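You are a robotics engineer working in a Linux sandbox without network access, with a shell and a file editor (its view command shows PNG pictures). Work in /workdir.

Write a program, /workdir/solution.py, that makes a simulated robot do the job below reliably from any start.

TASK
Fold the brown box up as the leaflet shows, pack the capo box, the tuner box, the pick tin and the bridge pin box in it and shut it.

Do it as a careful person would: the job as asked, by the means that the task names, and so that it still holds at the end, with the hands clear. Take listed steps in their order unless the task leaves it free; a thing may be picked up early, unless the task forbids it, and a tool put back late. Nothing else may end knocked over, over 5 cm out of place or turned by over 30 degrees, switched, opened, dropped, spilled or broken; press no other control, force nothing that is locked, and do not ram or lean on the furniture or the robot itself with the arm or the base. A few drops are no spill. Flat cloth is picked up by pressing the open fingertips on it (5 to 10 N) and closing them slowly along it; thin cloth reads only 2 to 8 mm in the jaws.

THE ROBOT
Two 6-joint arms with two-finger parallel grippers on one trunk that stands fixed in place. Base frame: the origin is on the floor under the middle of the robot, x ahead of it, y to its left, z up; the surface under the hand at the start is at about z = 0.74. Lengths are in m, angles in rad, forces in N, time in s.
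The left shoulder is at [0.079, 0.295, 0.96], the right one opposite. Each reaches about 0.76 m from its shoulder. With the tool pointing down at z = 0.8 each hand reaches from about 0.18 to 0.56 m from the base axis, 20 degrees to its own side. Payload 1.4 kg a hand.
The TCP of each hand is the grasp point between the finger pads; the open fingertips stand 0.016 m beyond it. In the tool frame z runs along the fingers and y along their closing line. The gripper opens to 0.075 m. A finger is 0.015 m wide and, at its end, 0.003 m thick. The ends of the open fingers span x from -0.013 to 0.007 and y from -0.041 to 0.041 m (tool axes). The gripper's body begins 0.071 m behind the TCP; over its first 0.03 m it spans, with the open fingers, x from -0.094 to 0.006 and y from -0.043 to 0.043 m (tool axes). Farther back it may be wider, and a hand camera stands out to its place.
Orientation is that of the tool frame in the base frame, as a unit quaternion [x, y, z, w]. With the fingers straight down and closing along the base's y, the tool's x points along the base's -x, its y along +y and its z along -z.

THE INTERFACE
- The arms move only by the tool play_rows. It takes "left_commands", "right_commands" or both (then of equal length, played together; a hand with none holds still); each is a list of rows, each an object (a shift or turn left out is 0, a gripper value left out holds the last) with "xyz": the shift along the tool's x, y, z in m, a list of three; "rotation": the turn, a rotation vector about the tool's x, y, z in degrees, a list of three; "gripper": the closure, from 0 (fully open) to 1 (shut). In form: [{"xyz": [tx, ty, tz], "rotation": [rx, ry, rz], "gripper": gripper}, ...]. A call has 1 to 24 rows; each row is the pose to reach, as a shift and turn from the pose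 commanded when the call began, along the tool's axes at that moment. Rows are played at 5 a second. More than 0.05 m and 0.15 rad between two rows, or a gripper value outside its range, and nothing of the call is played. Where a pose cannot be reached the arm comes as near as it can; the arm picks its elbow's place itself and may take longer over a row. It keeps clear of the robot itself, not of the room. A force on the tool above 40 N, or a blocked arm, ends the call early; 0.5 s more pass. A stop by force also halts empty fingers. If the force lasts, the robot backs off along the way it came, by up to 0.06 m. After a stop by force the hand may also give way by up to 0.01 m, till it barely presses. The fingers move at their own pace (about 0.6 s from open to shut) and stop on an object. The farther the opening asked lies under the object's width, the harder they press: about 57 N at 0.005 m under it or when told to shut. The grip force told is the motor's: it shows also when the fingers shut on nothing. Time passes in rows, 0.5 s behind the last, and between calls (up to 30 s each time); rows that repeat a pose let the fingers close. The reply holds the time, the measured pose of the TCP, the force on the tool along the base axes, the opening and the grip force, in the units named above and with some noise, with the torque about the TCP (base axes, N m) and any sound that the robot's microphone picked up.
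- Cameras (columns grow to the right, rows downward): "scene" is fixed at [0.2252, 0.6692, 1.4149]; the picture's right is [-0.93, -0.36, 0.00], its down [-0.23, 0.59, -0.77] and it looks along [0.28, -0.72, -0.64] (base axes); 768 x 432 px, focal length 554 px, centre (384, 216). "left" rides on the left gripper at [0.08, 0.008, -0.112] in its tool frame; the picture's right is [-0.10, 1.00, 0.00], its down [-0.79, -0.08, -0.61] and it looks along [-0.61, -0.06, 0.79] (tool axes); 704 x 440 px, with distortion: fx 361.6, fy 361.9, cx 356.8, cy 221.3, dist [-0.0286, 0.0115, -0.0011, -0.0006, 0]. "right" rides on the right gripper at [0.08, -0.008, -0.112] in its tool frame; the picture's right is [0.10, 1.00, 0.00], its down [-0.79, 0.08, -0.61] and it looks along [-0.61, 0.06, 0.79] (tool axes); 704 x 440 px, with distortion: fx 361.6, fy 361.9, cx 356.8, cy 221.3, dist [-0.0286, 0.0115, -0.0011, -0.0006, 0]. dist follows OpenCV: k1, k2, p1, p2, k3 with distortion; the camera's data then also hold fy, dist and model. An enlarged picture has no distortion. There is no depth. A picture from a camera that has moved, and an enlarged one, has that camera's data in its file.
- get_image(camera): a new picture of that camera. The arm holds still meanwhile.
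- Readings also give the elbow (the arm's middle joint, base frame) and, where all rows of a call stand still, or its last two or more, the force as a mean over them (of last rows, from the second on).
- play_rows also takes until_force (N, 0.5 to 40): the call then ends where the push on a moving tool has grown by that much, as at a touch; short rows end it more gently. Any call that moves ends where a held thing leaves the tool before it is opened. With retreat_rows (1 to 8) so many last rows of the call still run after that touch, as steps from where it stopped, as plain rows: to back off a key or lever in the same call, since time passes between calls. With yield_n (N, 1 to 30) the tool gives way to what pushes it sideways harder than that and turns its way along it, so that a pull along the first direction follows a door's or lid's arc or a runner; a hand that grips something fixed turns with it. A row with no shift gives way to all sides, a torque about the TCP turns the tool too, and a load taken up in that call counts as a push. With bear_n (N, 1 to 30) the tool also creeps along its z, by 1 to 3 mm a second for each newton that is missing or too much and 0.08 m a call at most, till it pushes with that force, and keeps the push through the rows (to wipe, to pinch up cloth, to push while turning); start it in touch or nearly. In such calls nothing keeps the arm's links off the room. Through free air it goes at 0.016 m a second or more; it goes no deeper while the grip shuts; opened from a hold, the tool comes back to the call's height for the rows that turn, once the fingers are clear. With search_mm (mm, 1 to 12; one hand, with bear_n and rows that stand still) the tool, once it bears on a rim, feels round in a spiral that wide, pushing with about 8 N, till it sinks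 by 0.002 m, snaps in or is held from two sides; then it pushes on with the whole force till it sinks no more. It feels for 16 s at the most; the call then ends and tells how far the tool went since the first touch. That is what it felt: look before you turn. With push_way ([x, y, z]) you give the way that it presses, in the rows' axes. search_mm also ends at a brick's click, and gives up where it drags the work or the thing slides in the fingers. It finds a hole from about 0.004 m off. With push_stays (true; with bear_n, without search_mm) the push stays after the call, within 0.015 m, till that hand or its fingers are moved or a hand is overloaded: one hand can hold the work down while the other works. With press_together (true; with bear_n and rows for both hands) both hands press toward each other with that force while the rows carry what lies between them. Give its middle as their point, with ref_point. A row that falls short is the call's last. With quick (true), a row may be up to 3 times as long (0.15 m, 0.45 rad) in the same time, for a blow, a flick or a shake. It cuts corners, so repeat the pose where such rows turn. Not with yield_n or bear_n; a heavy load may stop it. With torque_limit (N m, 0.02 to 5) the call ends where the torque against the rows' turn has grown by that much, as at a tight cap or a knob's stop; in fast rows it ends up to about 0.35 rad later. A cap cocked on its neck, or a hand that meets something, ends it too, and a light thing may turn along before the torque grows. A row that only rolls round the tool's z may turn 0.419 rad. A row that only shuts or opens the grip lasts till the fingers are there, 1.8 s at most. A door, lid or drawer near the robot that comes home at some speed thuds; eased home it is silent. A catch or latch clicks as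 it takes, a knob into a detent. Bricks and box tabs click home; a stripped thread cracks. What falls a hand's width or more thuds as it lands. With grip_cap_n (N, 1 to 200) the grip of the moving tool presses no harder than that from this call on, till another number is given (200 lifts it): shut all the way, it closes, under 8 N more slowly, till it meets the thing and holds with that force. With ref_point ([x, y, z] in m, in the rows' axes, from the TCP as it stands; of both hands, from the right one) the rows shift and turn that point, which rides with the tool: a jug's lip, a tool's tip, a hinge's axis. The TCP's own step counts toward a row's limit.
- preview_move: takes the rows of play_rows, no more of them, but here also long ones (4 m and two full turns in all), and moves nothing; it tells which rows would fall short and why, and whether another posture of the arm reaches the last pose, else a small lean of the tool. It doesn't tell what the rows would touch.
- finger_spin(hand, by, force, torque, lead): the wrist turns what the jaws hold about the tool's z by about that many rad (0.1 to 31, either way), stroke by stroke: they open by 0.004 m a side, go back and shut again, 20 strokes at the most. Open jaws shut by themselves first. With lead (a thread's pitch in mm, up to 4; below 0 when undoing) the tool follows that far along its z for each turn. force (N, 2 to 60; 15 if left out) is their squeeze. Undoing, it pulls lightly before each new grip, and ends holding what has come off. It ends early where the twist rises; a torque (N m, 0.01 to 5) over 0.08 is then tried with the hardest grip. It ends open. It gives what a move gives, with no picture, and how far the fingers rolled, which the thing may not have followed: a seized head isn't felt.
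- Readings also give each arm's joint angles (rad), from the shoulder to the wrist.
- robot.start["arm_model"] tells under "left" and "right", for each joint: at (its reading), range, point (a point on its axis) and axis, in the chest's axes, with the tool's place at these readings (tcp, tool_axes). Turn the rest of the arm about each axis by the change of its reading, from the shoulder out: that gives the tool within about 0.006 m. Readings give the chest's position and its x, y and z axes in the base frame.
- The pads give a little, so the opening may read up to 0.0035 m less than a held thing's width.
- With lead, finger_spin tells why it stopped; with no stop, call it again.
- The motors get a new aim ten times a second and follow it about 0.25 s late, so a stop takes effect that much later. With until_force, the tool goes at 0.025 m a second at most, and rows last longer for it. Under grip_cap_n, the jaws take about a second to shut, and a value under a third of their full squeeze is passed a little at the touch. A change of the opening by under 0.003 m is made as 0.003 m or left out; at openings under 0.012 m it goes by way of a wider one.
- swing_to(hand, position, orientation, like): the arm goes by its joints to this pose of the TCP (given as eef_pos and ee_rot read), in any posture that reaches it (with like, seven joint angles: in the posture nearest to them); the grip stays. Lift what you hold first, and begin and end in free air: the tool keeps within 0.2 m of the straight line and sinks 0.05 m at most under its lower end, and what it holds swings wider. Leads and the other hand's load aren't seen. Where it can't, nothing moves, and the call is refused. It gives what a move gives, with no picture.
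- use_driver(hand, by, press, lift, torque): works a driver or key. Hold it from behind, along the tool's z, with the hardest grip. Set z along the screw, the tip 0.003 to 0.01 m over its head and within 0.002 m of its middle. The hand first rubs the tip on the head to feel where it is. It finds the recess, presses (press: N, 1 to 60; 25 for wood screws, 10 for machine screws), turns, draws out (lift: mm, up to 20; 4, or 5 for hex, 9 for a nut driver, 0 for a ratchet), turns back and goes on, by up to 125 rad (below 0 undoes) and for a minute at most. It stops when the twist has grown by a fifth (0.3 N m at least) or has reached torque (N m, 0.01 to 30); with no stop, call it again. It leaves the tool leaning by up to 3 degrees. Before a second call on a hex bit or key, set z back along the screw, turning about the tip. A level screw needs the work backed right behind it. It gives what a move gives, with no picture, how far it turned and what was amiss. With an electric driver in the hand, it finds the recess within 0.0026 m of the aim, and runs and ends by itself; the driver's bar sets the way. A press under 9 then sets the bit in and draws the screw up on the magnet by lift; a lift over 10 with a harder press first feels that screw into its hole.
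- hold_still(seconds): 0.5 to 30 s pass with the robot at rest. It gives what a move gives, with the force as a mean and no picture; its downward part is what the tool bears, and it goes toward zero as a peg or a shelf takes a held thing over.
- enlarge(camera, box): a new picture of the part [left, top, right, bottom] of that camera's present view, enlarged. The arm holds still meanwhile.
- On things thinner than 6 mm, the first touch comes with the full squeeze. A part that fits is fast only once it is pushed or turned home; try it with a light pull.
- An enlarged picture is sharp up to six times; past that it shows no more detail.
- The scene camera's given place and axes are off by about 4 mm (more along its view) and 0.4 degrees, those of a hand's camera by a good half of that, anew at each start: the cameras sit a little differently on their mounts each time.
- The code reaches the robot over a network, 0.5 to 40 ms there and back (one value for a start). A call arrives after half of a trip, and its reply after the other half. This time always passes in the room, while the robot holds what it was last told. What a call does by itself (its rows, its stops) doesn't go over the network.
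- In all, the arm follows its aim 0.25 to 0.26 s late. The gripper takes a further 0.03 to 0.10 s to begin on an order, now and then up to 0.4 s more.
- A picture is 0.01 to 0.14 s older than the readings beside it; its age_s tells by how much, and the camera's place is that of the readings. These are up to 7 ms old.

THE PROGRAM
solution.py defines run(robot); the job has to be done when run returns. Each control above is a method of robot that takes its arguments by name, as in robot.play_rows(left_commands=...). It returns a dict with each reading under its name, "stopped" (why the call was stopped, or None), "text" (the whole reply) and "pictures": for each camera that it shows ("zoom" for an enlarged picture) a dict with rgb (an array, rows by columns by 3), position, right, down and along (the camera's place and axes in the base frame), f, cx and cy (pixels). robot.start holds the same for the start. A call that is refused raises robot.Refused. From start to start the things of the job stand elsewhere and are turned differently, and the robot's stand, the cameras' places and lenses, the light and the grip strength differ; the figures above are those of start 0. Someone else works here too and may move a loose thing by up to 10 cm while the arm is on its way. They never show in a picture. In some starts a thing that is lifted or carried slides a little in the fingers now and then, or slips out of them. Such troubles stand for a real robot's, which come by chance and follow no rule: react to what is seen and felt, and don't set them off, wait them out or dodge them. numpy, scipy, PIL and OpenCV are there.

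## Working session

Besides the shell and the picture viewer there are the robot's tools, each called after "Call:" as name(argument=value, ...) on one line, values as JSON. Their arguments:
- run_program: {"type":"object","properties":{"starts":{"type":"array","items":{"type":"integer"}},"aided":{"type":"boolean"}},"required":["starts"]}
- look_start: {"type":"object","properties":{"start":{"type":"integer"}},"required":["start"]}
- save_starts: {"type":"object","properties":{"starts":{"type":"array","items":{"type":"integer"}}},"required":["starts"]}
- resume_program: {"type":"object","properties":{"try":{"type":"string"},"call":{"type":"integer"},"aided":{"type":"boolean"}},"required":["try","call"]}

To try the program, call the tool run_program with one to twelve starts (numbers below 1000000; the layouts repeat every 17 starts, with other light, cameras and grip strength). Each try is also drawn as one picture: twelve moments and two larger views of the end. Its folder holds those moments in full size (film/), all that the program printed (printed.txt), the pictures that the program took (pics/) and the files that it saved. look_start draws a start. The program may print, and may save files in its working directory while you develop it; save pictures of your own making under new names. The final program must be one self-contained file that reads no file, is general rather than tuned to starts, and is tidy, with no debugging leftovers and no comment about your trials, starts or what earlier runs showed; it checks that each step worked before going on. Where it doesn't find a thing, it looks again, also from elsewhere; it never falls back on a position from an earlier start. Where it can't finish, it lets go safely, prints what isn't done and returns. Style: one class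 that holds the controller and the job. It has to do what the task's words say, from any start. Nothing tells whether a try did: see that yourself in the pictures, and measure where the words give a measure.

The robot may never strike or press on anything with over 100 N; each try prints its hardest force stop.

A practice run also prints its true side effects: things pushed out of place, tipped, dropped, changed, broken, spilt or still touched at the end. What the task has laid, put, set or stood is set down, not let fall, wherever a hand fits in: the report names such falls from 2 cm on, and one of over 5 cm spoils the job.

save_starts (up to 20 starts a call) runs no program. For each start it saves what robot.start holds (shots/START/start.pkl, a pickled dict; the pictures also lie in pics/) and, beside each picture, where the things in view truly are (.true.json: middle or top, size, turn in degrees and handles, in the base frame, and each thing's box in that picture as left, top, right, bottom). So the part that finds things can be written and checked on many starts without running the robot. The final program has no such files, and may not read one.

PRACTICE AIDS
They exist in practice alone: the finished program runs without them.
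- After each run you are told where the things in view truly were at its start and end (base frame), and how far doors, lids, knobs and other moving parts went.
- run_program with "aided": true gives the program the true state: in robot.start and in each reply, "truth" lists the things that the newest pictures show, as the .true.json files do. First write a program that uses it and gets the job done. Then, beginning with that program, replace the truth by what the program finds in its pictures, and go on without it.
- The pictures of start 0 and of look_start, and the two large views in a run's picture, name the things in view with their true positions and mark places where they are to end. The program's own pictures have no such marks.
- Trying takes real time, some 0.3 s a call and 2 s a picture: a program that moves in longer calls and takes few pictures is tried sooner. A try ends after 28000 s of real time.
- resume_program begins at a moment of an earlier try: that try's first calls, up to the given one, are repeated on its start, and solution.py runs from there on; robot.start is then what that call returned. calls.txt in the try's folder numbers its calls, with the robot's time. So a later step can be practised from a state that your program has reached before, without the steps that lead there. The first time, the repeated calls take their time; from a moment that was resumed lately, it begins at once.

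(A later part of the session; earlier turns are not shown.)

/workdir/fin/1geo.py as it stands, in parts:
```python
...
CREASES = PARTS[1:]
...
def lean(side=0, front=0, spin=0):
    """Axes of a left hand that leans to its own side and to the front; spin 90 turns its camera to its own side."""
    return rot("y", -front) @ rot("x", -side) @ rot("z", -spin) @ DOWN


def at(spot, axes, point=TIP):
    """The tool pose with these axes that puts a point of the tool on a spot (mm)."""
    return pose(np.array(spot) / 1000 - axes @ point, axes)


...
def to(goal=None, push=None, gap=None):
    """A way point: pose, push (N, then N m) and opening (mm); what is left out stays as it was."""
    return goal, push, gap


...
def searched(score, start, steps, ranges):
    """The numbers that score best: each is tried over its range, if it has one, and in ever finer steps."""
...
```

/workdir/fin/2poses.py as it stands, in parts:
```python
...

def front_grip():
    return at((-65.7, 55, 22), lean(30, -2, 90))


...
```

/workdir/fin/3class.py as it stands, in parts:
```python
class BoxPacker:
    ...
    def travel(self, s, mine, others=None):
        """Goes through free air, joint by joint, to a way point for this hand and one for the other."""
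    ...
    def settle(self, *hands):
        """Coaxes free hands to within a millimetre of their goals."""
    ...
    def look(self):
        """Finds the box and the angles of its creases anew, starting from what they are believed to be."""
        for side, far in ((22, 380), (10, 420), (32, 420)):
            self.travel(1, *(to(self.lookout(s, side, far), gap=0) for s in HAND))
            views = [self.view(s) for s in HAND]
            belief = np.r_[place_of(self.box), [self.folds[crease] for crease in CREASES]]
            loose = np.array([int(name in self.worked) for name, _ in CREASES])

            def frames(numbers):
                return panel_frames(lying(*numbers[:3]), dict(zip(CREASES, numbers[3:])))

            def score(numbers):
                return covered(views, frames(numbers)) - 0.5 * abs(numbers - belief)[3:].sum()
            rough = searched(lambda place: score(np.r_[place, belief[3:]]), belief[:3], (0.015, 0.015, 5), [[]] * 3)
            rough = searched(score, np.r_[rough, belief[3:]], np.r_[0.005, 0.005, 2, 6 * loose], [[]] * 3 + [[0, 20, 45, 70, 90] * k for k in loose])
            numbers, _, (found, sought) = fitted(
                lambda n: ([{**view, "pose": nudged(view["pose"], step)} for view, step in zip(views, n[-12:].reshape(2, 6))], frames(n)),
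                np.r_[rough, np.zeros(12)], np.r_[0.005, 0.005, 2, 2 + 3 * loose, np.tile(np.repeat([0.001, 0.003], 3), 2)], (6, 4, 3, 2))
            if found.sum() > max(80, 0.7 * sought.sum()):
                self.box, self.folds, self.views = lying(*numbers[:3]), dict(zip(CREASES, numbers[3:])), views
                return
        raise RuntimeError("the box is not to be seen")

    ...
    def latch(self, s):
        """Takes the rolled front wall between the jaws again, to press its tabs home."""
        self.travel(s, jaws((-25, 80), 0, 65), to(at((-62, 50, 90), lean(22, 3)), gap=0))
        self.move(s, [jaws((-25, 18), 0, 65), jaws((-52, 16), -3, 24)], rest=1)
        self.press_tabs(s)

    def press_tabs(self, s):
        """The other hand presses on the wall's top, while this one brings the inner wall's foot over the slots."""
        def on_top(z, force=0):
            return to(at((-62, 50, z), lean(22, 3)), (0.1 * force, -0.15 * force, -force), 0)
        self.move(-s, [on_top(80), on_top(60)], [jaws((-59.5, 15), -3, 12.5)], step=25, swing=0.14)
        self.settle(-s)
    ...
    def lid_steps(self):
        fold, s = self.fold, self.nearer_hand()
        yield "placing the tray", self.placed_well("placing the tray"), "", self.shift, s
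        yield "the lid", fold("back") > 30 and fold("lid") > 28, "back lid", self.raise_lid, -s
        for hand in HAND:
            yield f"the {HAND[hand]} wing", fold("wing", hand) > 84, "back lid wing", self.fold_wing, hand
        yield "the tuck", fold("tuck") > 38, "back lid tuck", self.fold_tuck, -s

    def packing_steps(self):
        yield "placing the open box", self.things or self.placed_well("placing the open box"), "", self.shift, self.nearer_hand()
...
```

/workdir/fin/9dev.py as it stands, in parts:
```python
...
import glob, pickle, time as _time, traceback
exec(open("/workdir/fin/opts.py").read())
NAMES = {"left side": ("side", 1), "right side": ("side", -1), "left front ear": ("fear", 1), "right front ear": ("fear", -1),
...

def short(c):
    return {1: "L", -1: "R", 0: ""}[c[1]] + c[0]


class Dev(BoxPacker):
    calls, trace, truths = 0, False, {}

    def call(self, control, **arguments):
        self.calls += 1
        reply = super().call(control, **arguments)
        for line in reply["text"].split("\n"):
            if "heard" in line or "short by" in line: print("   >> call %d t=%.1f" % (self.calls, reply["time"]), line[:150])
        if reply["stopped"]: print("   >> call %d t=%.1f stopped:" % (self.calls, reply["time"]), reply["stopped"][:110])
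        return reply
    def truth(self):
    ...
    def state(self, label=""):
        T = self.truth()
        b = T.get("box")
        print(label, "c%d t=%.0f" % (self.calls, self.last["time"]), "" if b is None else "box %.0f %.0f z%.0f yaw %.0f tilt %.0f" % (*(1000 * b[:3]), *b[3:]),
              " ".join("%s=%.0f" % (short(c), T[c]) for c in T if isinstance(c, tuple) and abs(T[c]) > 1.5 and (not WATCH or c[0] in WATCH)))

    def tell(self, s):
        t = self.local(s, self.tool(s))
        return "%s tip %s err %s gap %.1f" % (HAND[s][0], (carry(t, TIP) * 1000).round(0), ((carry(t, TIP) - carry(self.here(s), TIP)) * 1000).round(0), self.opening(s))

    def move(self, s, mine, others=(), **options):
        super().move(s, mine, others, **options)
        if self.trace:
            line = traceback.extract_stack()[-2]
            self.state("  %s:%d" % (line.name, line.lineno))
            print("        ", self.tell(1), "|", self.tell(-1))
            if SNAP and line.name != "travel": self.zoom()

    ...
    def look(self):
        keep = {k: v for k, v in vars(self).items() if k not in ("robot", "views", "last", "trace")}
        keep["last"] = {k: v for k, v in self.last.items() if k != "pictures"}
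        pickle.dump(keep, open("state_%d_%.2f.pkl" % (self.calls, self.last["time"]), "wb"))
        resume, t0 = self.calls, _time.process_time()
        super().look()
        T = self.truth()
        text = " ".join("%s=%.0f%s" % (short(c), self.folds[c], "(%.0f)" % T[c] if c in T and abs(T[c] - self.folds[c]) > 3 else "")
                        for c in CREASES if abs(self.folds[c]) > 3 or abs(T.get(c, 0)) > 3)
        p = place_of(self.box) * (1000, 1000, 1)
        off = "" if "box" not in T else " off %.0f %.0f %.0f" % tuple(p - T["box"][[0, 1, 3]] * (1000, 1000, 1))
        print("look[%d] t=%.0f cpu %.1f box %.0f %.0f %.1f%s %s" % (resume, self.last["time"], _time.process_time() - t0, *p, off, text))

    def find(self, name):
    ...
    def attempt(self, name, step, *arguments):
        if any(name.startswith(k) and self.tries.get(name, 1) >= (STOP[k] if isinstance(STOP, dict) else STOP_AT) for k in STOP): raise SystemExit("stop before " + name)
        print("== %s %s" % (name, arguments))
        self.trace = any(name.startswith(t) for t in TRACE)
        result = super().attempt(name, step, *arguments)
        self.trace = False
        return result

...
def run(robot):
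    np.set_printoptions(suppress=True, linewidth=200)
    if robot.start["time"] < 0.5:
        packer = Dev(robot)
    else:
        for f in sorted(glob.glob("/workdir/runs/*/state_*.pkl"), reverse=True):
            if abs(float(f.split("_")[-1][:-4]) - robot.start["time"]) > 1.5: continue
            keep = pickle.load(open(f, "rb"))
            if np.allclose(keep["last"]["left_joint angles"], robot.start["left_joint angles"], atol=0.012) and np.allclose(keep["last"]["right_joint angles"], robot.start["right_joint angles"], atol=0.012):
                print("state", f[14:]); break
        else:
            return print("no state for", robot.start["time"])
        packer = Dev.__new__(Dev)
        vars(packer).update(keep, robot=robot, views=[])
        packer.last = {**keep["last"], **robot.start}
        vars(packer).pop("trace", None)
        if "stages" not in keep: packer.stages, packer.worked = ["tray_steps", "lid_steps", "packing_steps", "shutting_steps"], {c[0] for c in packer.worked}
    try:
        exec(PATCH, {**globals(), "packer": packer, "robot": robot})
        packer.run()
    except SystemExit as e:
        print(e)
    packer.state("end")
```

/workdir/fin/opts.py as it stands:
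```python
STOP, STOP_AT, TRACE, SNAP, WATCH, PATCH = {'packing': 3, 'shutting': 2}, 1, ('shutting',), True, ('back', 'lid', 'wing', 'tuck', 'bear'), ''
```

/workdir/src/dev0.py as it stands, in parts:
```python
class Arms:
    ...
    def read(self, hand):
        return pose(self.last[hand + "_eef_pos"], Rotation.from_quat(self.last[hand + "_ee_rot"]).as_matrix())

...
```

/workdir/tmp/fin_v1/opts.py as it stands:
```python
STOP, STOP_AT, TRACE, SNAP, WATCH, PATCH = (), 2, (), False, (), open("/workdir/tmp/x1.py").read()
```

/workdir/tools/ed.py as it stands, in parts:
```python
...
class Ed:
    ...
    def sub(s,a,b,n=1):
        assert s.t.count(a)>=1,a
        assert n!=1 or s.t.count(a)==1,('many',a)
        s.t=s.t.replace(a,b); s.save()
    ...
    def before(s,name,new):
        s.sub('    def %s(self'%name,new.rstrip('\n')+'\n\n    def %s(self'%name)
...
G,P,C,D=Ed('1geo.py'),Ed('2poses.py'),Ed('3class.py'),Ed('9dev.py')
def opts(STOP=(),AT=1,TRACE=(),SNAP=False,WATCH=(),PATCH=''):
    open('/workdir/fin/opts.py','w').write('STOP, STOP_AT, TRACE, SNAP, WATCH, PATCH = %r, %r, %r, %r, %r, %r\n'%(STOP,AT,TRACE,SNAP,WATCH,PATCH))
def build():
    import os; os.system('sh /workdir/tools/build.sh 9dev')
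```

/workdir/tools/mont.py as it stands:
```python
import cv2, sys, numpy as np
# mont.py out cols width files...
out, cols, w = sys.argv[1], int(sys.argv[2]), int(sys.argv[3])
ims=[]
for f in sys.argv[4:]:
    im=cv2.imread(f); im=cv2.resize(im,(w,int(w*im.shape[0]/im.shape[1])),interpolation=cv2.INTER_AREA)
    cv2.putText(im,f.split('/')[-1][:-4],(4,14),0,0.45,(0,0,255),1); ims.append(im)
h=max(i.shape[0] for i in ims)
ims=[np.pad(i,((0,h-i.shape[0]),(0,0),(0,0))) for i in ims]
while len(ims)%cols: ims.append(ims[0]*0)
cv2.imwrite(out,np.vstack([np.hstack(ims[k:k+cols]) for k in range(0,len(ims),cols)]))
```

Call:
resume_program(try="082_start1", call=290, aided=true)

```text
start 1: the program ran to its end; ended at 647 s after 123 calls; force stops 0; side effects: none; picture: runs/084_start1/film.png
truly, at the start (base frame, m): brown box middle [0.463, 0.014, 0.741], turned -99.0 degrees; capo box middle [0.412, 0.232, 0.749], turned -27.0 degrees; brown box inside top [0.465, 0.014, 0.743], turned -99.0 degrees; tuner box middle [0.37, -0.255, 0.749], turned 92.0 degrees; pick tin middle [0.611, 0.182, 0.748], turned -154.0 degrees; bridge pin box middle [0.57, -0.189, 0.748], turned -2.0 degrees; brown box left front ear middle [0.386, 0.136, 0.741], turned to -0.0 degrees (shut 90.0, open 0.0); brown box inner wall middle [0.321, 0.035, 0.741], turned to 0.0 degrees (shut 90.0, open 0.0); brown box wall top middle [0.347, 0.031, 0.741], turned to -0.0 degrees (shut 90.0, open 0.0); brown box front wall middle [0.372, 0.028, 0.741], turned to -0.0 degrees (shut 90.0, open 0.0); brown box left side middle [0.479, 0.122, 0.741], turned to 0.0 degrees (shut 90.0, open 0.0); patch lead middle [0.353, -0.45, 0.743]; power lead middle [0.353, -0.538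, 0.743]; power lead middle [0.353, -0.362, 0.743]; brown box right front ear middle [0.353, -0.08, 0.741], turned to -0.0 degrees (shut 90.0, open 0.0); patch plug middle [0.47, -0.471, 0.747], turned -90.0 degrees
truly, at the end (base frame, m): brown box middle [0.382, -0.008, 0.741], turned -89.0 degrees; brown box left lid wing middle [0.385, 0.075, 0.769], turned to 88.2 degrees (shut 90.0, open 0.0); brown box right lid wing middle [0.388, -0.09, 0.769], turned to 88.4 degrees (shut 90.0, open 0.0); brown box left side middle [0.381, 0.079, 0.764], turned to 89.3 degrees (shut 90.0, open 0.0); brown box right side middle [0.384, -0.094, 0.764], turned to 89.5 degrees (shut 90.0, open 0.0); brown box right front ear middle [0.317, -0.067, 0.764], turned to 89.6 degrees (shut 90.0, open 0.0); brown box left front ear middle [0.315, 0.05, 0.764], turned to 89.6 degrees (shut 90.0, open 0.0); brown box wall top middle [0.316, -0.009, 0.787], turned to 75.6 degrees (shut 90.0, open 0.0); brown box lid middle [0.389, -0.007, 0.786], turned to 93.5 degrees (shut 90.0, open 0.0); brown box lid flap middle [0.325, -0.009, 0.767], turned to 86.1 degrees (shut 90.0, open 0.0); brown box inner wall middle [0.32, -0.009, 0.766], turned to 103.2 degrees (shut 90.0, open 0.0); brown box front wall middle [0.313, -0.009, 0.764], turned to 89.6 degrees (shut 90.0, open 0.0); brown box back wall middle [0.452, -0.006, 0.764], turned to 87.2 degrees (shut 90.0, open 0.0); power lead middle [0.353, -0.362, 0.743]; power plug middle [0.46, -0.341, 0.746], turned -90.0 degrees; power plug middle [0.46, -0.383, 0.746], turned -90.0 degrees
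truly, parts that move: brown box left front ear turns from 90 (shut) to 0 (open) degrees: -0 at the start, -0 to 90 on the way, 89.6 at the end; brown box inner wall turns from 90 (shut) to 0 (open) degrees: 0 at the start, 0 to 103.2 on the way, 103.2 at the end; brown box wall top turns from 90 (shut) to 0 (open) degrees: -0 at the start, -0 to 76 on the way, 75.6 at the end; brown box front wall turns from 90 (shut) to 0 (open) degrees: -0 at the start, -0 to 90.5 on the way, 89.6 at the end; brown box left side turns from 90 (shut) to 0 (open) degrees: 0 at the start, 0 to 89.3 on the way, 89.3 at the end; brown box right front ear turns from 90 (shut) to 0 (open) degrees: -0 at the start, -0 to 90 on the way, 89.6 at the end; brown box lid flap turns from 90 (shut) to 0 (open) degrees: 48.1 at the start, 47.8 to 98.8 on the way, 86.1 at the end; brown box left lid wing turns from 90 (shut) to 0 (open) degrees: 88.5 at the start, 88.2 to 88.5 on the way, 88.2 at the end
. -0. -6.] gap 75.0 | r tip [-74.  -3.  37.] err [ 0. -3.  1.] gap 0.0
  shut:1164 c386 t=625 box 384 -8 z741 yaw 0 tilt 0 lid=62 back=91 tuck=48 Rbear=90 Lbear=90
         l tip [ 45. -15.  56.] err [-2. -0. -4.] gap 75.0 | r tip [-74.  -3.  37.] err [ 0. -3.  1.] gap 0.0
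  shut:1165 c388 t=628 box 384 -8 z741 yaw 0 tilt 0 tuck=48 lid=62 back=90 Rbear=90 Lbear=90 Rwing=89 Lwing=88
         l tip [ 46. -14.  55.] err [-1.  0. -5.] gap 74.9 | r tip [-74.   2. 103.] err [-3.  2. -3.] gap 0.0
  shut:1169 c395 t=633 box 384 -8 z741 yaw 0 tilt 0 tuck=53 lid=68 back=89 Rbear=90 Lbear=90 Rwing=89
         l tip [ 46. -15.  56.] err [-1. -0. -4.] gap 74.9 | r tip [-68.  -1.  91.] err [-4. -1. -1.] gap 0.0
  shut:1169 c397 t=634 box 384 -8 z741 yaw 0 tilt 0 tuck=75 lid=70 back=88 Rbear=89 Lbear=89 Rwing=89
         l tip [ 47. -14.  56.] err [-0.  0. -4.] gap 75.0 | r tip [-63.  -2.  83.] err [-5. -2. -2.] gap 0.0
  shut:1169 c399 t=635 box 384 -8 z741 yaw 1 tilt 0 tuck=92 lid=70 back=87 Rbear=89 Lbear=89 Rwing=89
         l tip [ 46. -14.  55.] err [-1.  1. -5.] gap 75.0 | r tip [-56.  -1.  83.] err [-3. -1.  0.] gap 0.0
  shut:1169 c401 t=636 box 384 -8 z741 yaw 1 tilt 0 tuck=97 lid=78 back=85 Rbear=89 Lbear=89
         l tip [ 44. -13.  53.] err [-0. -0. -4.] gap 75.0 | r tip [-58.  -3.  67.] err [ 1. -3.  3.] gap 0.0
  shut:1169 c403 t=637 box 384 -8 z741 yaw 1 tilt 0 tuck=99 lid=85 back=86 Lbear=89 Rbear=89
         l tip [ 41. -10.  50.] err [-0.  0. -3.] gap 75.0 | r tip [-60.  -4.  50.] err [ 2. -4.  4.] gap 0.0
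  shut:1170 c405 t=639 box 384 -8 z741 yaw 1 tilt 0 lid=84 back=86 tuck=91 Lbear=89 Rbear=89 Lwing=88 Rwing=89
         l tip [ 41. -11.  49.] err [ 0. -0. -4.] gap 74.9 | r tip [-81.  -6.  86.] err [ 1. -6.  0.] gap 0.0
  shut:1171 c407 t=641 box 382 -8 z741 yaw 1 tilt 0 tuck=86 lid=93 back=87 Lbear=90 Rbear=89
         l tip [ 43. -12.  71.] err [ 2. -1. -2.] gap 74.9 | r tip [-45.   1.  50.] err [-2.  1. -3.] gap 0.0
  shut:1172 c409 t=644 box 382 -8 z741 yaw 1 tilt 0 lid=94 tuck=86 back=87 Lbear=90 Lwing=88
         l tip [ 39.  17. 119.] err [-2. -3. -5.] gap 74.9 | r tip [-42.  -1.  98.] err [ 1. -1. -2.] gap 0.0
look[410] t=646 cpu 0.8 box 382 -13 0.7 off 0 -5 -0 front=87 top=78 inner=110 back=89 lid=91 tuck=88 Lside=93(89) Rside=93(90) Lfear=86(90) Rfear=86(90) Lbear=85(90) Rbear=85(89) Lwing=97(88) Rwing=94(88)
The box is folded, packed and shut.
end c413 t=646 box 382 -8 z741 yaw 1 tilt 0 Lwing=88 Rwing=88 lid=94 Lbear=90 Rbear=89 tuck=86
```

```bash
cd /workdir && grep -v "^  shut\|l tip\|^  travel" runs/084_start1/printed.txt | cut -c1-170; python3 tools/mont.py tmp/m.png 3 520 $(ls runs/084_start1/pics/*left.png runs/084_start1/pics/*right.png | sort | tail -7 | head -5) $(ls runs/084_start1/pics/*zoom.png | tail -1)
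```

```text
state 082_start1/state_290_504.80.pkl
look[290] t=507 cpu 0.6 box 385 -14 -0.4 off -1 -4 -0 front=86 top=82(76) inner=106 back=44 lid=38 tuck=49 Lside=92(89) Rside=93(90) Lfear=86(90) Rfear=86(90) Lbear=86 Rb
== packing the tuner box ('tuner box',)
   found right [ 367. -261.   93.] (62, 40, 18) true [ 370. -255.  749.   92.    0.]
   plan 0.29 width 40 tool z [ 0.09  0.   -1.  ] slot [ 23. -37.  90.] z 3
   inspect capo box [-28.  38.  90.] True true [-29.  35.  12.  89.   0.]
   inspect tuner box [ 22. -35.  91.] True true [ 20. -38.  12.  90.   0.]
look[314] t=537 cpu 0.5 box 386 -15 -0.7 off -0 -5 -1 front=88 top=81(76) inner=107 back=41 lid=38 tuck=49 Lside=92(89) Rside=93(90) Lfear=86(90) Rfear=87 Lbear=86 Rbear=
== packing the pick tin ('pick tin',)
   found left [609. 178.  25.] (55, 40, 16) true [ 611.  182.  748. -154.    0.]
   plan 0.05 width 40 tool z [ 0.57  0.   -0.82] slot [ 23.  40. -90.] z 3
   inspect capo box [-29.  31.  90.] True true [-29.  35.  12.  89.   0.]
   inspect tuner box [ 21. -43.  89.] True true [ 20. -38.  12.  90.   0.]
   inspect pick tin [23. 33. 89.] True true [23. 38. 11. 90.  0.]
look[341] t=574 cpu 0.5 box 385 -14 -0.4 off -1 -4 -0 front=87 top=80(76) inner=108 back=41 lid=38 tuck=49 Lside=92(89) Rside=94(90) Lfear=87 Rfear=87(90) Lbear=86 Rbear=
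== packing the bridge pin box ('bridge pin box',)
   found right [ 567. -197.   -3.] (50, 36, 16) true [ 570. -189.  748.   -2.    0.]
   plan 0.27 width 36 tool z [ 0.42  0.   -0.91] slot [-26. -43.  90.] z 3
   inspect capo box [-28.  38.  90.] True true [-30.  34.  12.  90.   0.]
   inspect tuner box [ 23. -34.  92.] True true [ 23. -37.  12.  91.   0.]
   inspect pick tin [24. 41. 91.] True true [22. 37. 11. 90.  0.]
   inspect bridge pin box [-26. -37.  91.] True true [-26. -40.  11.  91.   0.]
look[368] t=610 cpu 0.5 box 385 -15 -0.7 off -1 -5 0 front=87 top=78 inner=109 back=41 lid=37 tuck=49 Lside=93(89) Rside=93(90) Lfear=87 Rfear=87 Lbear=86 Rbear=85 Lwing=
== shutting the lid (1,)
look[410] t=646 cpu 0.8 box 382 -13 0.7 off 0 -5 -0 front=87 top=78 inner=110 back=89 lid=91 tuck=88 Lside=93(89) Rside=93(90) Lfear=86(90) Rfear=86(90) Lbear=85(90) Rbea
The box is folded, packed and shut.
end c413 t=646 box 382 -8 z741 yaw 1 tilt 0 Lwing=88 Rwing=88 lid=94 Lbear=90 Rbear=89 tuck=86
```

View /workdir/tmp/m.png

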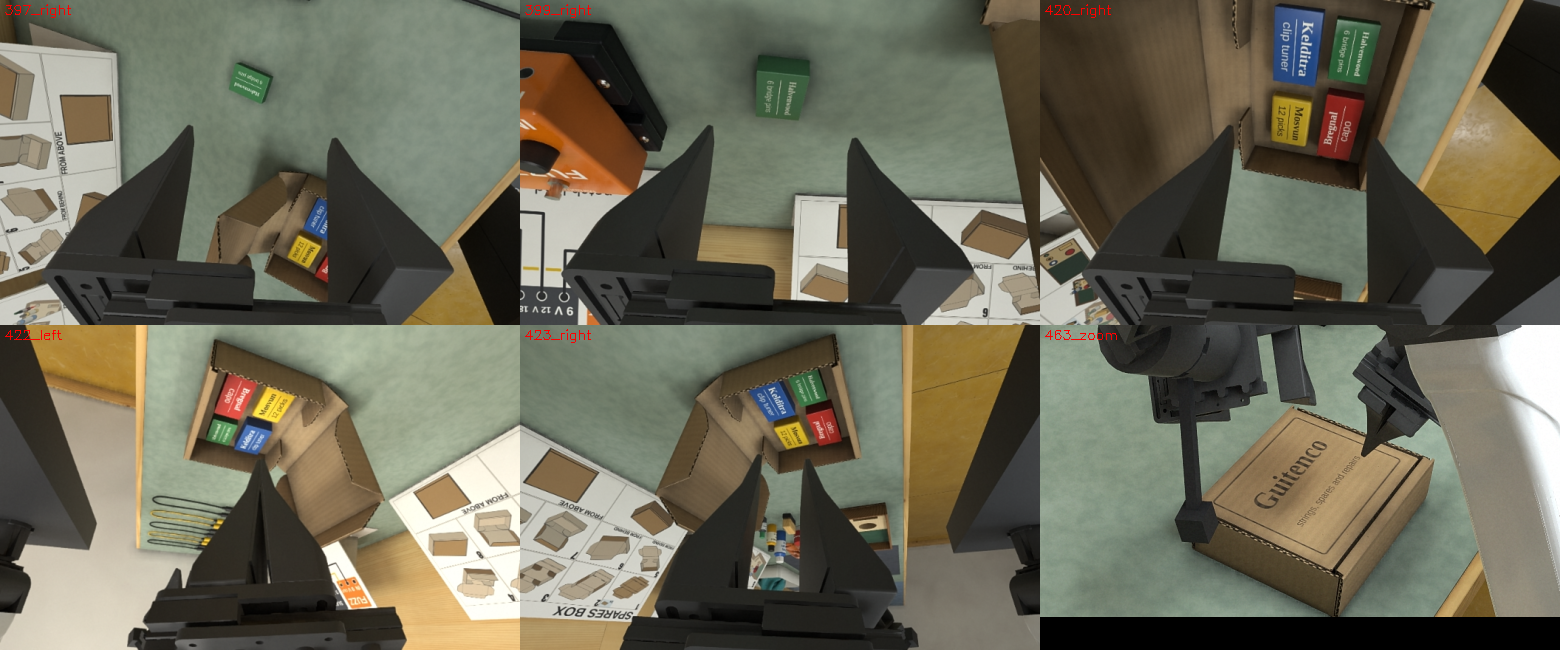

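```bash
cd /workdir && cat > tmp/x2.py <<'E'
packer.look()
def rep(l):
    T=packer.truth(); print(l,*['%s=%.1f'%(k[0],T[k]) for k in T if isinstance(k,tuple) and k[0] in('front','top','inner','lid','tuck')],packer.tell(1))
def on_top(u,v,z,force=0,fu=0.1):
    return to(at((u, v, z), lean(22, 3)), (fu * force, -0.15 * force, -force), 0)
packer.travel(1,on_top(-62,10,90))
for u,f,fu in ((-63,15,0.1),(-63,26,0.1),(-63,33,0.1),(-63,30,0.4),(-66,30,0.1)):
    packer.move(1,[on_top(u,10,60)],step=25); packer.settle(1)
    packer.move(1,[on_top(u,10,52,4),on_top(u,10,49,f,fu)],rest=2); rep('press %s'%((u,f,fu),))
    packer.move(1,[on_top(u,10,50),on_top(u,10,62)]); rep('   free')
raise SystemExit
E
python3 - <<'E'
import sys; sys.path.insert(0,'/workdir/tools')
from ed import *
opts({},1,(),False,(),open('/workdir/tmp/x2.py').read()); build()
E
```

```text
(no output)
```

Call:
resume_program(try="084_start1", call=368, aided=true)

```text
start 1: the program ran to its end; ended at 669 s after 38 calls; force stops 0; side effects: none; picture: runs/085_start1/film.png
truly, at the start (base frame, m): brown box middle [0.463, 0.014, 0.741], turned -99.0 degrees; capo box middle [0.412, 0.232, 0.749], turned -27.0 degrees; brown box inside top [0.465, 0.014, 0.743], turned -99.0 degrees; tuner box middle [0.37, -0.255, 0.749], turned 92.0 degrees; pick tin middle [0.611, 0.182, 0.748], turned -154.0 degrees; bridge pin box middle [0.57, -0.189, 0.748], turned -2.0 degrees; brown box left front ear middle [0.386, 0.136, 0.741], turned to -0.0 degrees (shut 90.0, open 0.0); brown box inner wall middle [0.321, 0.035, 0.741], turned to 0.0 degrees (shut 90.0, open 0.0); brown box wall top middle [0.347, 0.031, 0.741], turned to -0.0 degrees (shut 90.0, open 0.0); brown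 box front wall middle [0.372, 0.028, 0.741], turned to -0.0 degrees (shut 90.0, open 0.0); brown box left side middle [0.479, 0.122, 0.741], turned to 0.0 degrees (shut 90.0, open 0.0); patch lead middle [0.353, -0.45, 0.743]; power lead middle [0.353, -0.538, 0.743]; power lead middle [0.353, -0.362, 0.743]; brown box right front ear middle [0.353, -0.08, 0.741], turned to -0.0 degrees (shut 90.0, open 0.0); patch plug middle [0.47, -0.471, 0.747], turned -90.0 degrees
truly, at the end (base frame, m): brown box middle [0.386, -0.011, 0.741], turned -90.0 degrees; capo box middle [0.358, 0.024, 0.752], turned -91.0 degrees; brown box inside top [0.388, -0.011, 0.743], turned -90.0 degrees; tuner box middle [0.408, -0.049, 0.752], turned 90.0 degrees; pick tin middle [0.408, 0.029, 0.751], turned 89.0 degrees; bridge pin box middle [0.36, -0.052, 0.751], turned 89.0 degrees; brown box wall top middle [0.32, -0.01, 0.787], turned to 86.1 degrees (shut 90.0, open 0.0); brown box inner wall middle [0.324, -0.01, 0.765], turned to 92.9 degrees (shut 90.0, open 0.0); brown box front wall middle [0.317, -0.01, 0.764], turned to 89.4 degrees (shut 90.0, open 0.0); brown box left front ear middle [0.321, 0.048, 0.764], turned to 89.6 degrees (shut 90.0, open 0.0); brown box right front ear middle [0.32, -0.068, 0.764], turned to 89.6 degrees (shut 90.0, open 0.0); brown box left side middle [0.387, 0.076, 0.764], turned to 89.1 degrees (shut 90.0, open 0.0); brown box right side middle [0.386, -0.097, 0.764], turned to 89.5 degrees (shut 90.0, open 0.0); brown box left back ear middle [0.455, 0.05, 0.764], turned to 85.5 degrees (shut 90.0, open 0.0); brown box right back ear middle [0.454, -0.073, 0.764], turned to 85.2 degrees (shut 90.0, open 0.0); brown box back wall middle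 [0.473, -0.011, 0.756], turned to 39.4 degrees (shut 90.0, open 0.0)
truly, parts that move: brown box left front ear turns from 90 (shut) to 0 (open) degrees: -0 at the start, -0 to 90.6 on the way, 89.6 at the end; brown box inner wall turns from 90 (shut) to 0 (open) degrees: 0 at the start, 0 to 102.9 on the way, 92.9 at the end; brown box wall top turns from 90 (shut) to 0 (open) degrees: -0 at the start, -0 to 86.7 on the way, 86.1 at the end; brown box front wall turns from 90 (shut) to 0 (open) degrees: -0 at the start, -0 to 90.7 on the way, 89.4 at the end; brown box left side turns from 90 (shut) to 0 (open) degrees: 0 at the start, 0 to 89.1 on the way, 89.1 at the end; brown box right front ear turns from 90 (shut) to 0 (open) degrees: -0 at the start, -0 to 90.6 on the way, 89.6 at the end; brown box lid flap turns from 90 (shut) to 0 (open) degrees: 48.1 at the start, 47.8 to 48.1 on the way, 47.8 at the end; brown box left lid wing turns from 90 (shut) to 0 (open) degrees: 88.5 at the start, 88.5 to 88.5 on the way, 88.5 at the end
state 084_start1/state_368_607.00.pkl
look[368] t=610 cpu 0.6 box 385 -15 -0.5 off -1 -5 -0 front=87 top=78 inner=109 back=41 lid=37 tuck=49 Lside=93(89) Rside=94(90) Lfear=87 Rfear=87 Lbear=86 Rbear=85 Lwing=99(88) Rwing=96(89)
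press (-63, 15, 0.1) top=76.0 inner=102.8 front=90.6 l tip [-64.  12.  48.] err [-1.  2. -1.] gap 0.0
   free top=76.0 inner=102.8 front=89.6 l tip [-64.  10.  58.] err [-1. -0. -4.] gap 0.0
press (-63, 26, 0.1) top=84.1 inner=96.4 front=90.6 l tip [-62.  13.  46.] err [ 1.  3. -3.] gap 0.0
   free top=82.8 inner=96.2 front=89.4 l tip [-63.   9.  58.] err [ 0. -1. -4.] gap 0.0
press (-63, 33, 0.1) top=86.6 inner=93.9 front=90.6 l tip [-65.  16.  42.] err [-2.  6. -7.] gap 0.0
   free top=85.3 inner=93.8 front=89.4 l tip [-64.  10.  58.] err [-1.  0. -4.] gap 0.0
press (-63, 30, 0.4) top=86.7 inner=93.0 front=90.7 l tip [-60.  14.  46.] err [ 3.  4. -3.] gap 0.0
   free top=86.1 inner=93.0 front=89.4 l tip [-64.  10.  58.] err [-1.  0. -4.] gap 0.0
press (-66, 30, 0.1) top=86.1 front=90.6 inner=92.9 l tip [-67.  13.  44.] err [-1.  3. -5.] gap 0.0
   free top=86.1 inner=92.9 front=89.4 l tip [-66.   9.  58.] err [-0. -1. -4.] gap 0.0

end c406 t=669 box 386 -11 z741 yaw 0 tilt 0 top=86 inner=93 front=89 Lfear=90 Rfear=90 Lside=89 Rside=90 Lbear=86 Rbear=85 back=39
```

```bash
cd /workdir && python3 - <<'E'
import sys; sys.path.insert(0,'/workdir/tools')
from ed import *
P.sub('def front_grip():','''def on_top(z, force=0, v=50):
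    """The shut fingers over the top of the rolled front wall."""
    return to(at((-62, v, z), lean(22, 3)), (0.1 * force, -0.15 * force, -force), 0)


def front_grip():''')
C.sub('''        def on_top(z, force=0):
            return to(at((-62, 50, z), lean(22, 3)), (0.1 * force, -0.15 * force, -force), 0)
''','')
C.sub('to(at((-62, 50, 90), lean(22, 3)), gap=0))','on_top(90))')
C.before('shut','''    def square_front(self, s):
        """Presses the rolled front wall's top down square, now that no hand needs to hold it any more."""
        self.travel(s, on_top(90, v=8))
        self.move(s, [on_top(60, v=8)], step=25)
        self.settle(s)
        self.move(s, [on_top(52, 4, 8), on_top(49, 26, 8), to(push=(9, -4, -30))], rest=2)
        self.move(s, [on_top(50, v=8), on_top(90, v=8)])
''')
C.sub('''self.fold_tuck, -s
''','''self.fold_tuck, -s
        yield "squaring the front wall", "squaring the front wall" in self.tries, "", self.square_front, s
''')
C.sub('''            loose = np.array([int(name in self.worked) for name, _ in CREASES])
''','''            lost = far > 380
            loose = np.array([int(name in self.worked or lost and (not self.clicks or name in "back lid wing tuck")) for name, _ in CREASES])
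''')
C.sub('''            rough = searched(lambda place: score(np.r_[place, belief[3:]]), belief[:3], (0.015, 0.015, 5), [[]] * 3)
''','''            places = belief[:3] + np.mgrid[-3:4, -3:4, -3:4].reshape(3, -1).T * (0.04, 0.04, 20) if lost else [belief[:3]]
            rough = max(places, key=lambda place: score(np.r_[place, belief[3:]]))
            rough = searched(lambda place: score(np.r_[place, belief[3:]]), rough, (0.015, 0.015, 5), [[]] * 3)
''')
D.sub('''        print("look[%d] t=%.0f cpu %.1f box %.0f %.0f %.1f%s %s" % (resume, self.last["time"], _time.process_time() - t0, *p, off, text))
''','''        text = " ".join("%s=%.0f%s" % (short(c), self.folds[c], "(%.0f)" % T[c] if c in T and abs(T[c] - self.folds[c]) > 2 else "")
                        for c in CREASES if (c[0] in self.worked and max(abs(self.folds[c]), abs(T.get(c, 0))) > 3) or abs(T.get(c, self.folds[c]) - self.folds[c]) > 10)
        print("  look[%d] t=%.0f box %.0f %.0f %.0f%s %s" % (resume, self.last["time"], *p, off, text))
''')
D.sub('''print("== %s %s" % (name, arguments))''','''print("== %s %s" % (name, "" if not arguments or isinstance(arguments[0], str) else "%+.0f" % arguments[0]))''')
D.sub('''    packer.state("end")''','''    packer.state("end")
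    print("TRIES", {k: v for k, v in packer.tries.items() if v > 1}, "troubles", packer.troubles)
    LOG.close()''')
D.sub('''        result = super().attempt(name, step, *arguments)
''','''        result = super().attempt(name, step, *arguments)
        if not result: self.troubles += (name,)
''')
D.sub('calls, trace, truths = 0, False, {}','calls, trace, truths, troubles = 0, False, {}, ()')
D.sub('''def short(c):''','''LOG, _print = open("log.txt", "w"), print


def print(*a, **k):
    _print(*a, **k, file=LOG, flush=True)
    if not QUIET or str(a[0]).startswith(("Trouble", "Gave", "The box", "end", "TRIES", "stop", "no state")): _print(*a, **k)


def short(c):''')
D.sub('exec(open(','QUIET = False\nexec(open(')
opts({},1,(),False,(),''); open('fin/opts.py','a').write('QUIET=True\n'); build()
E
```

```text
(no output)
```

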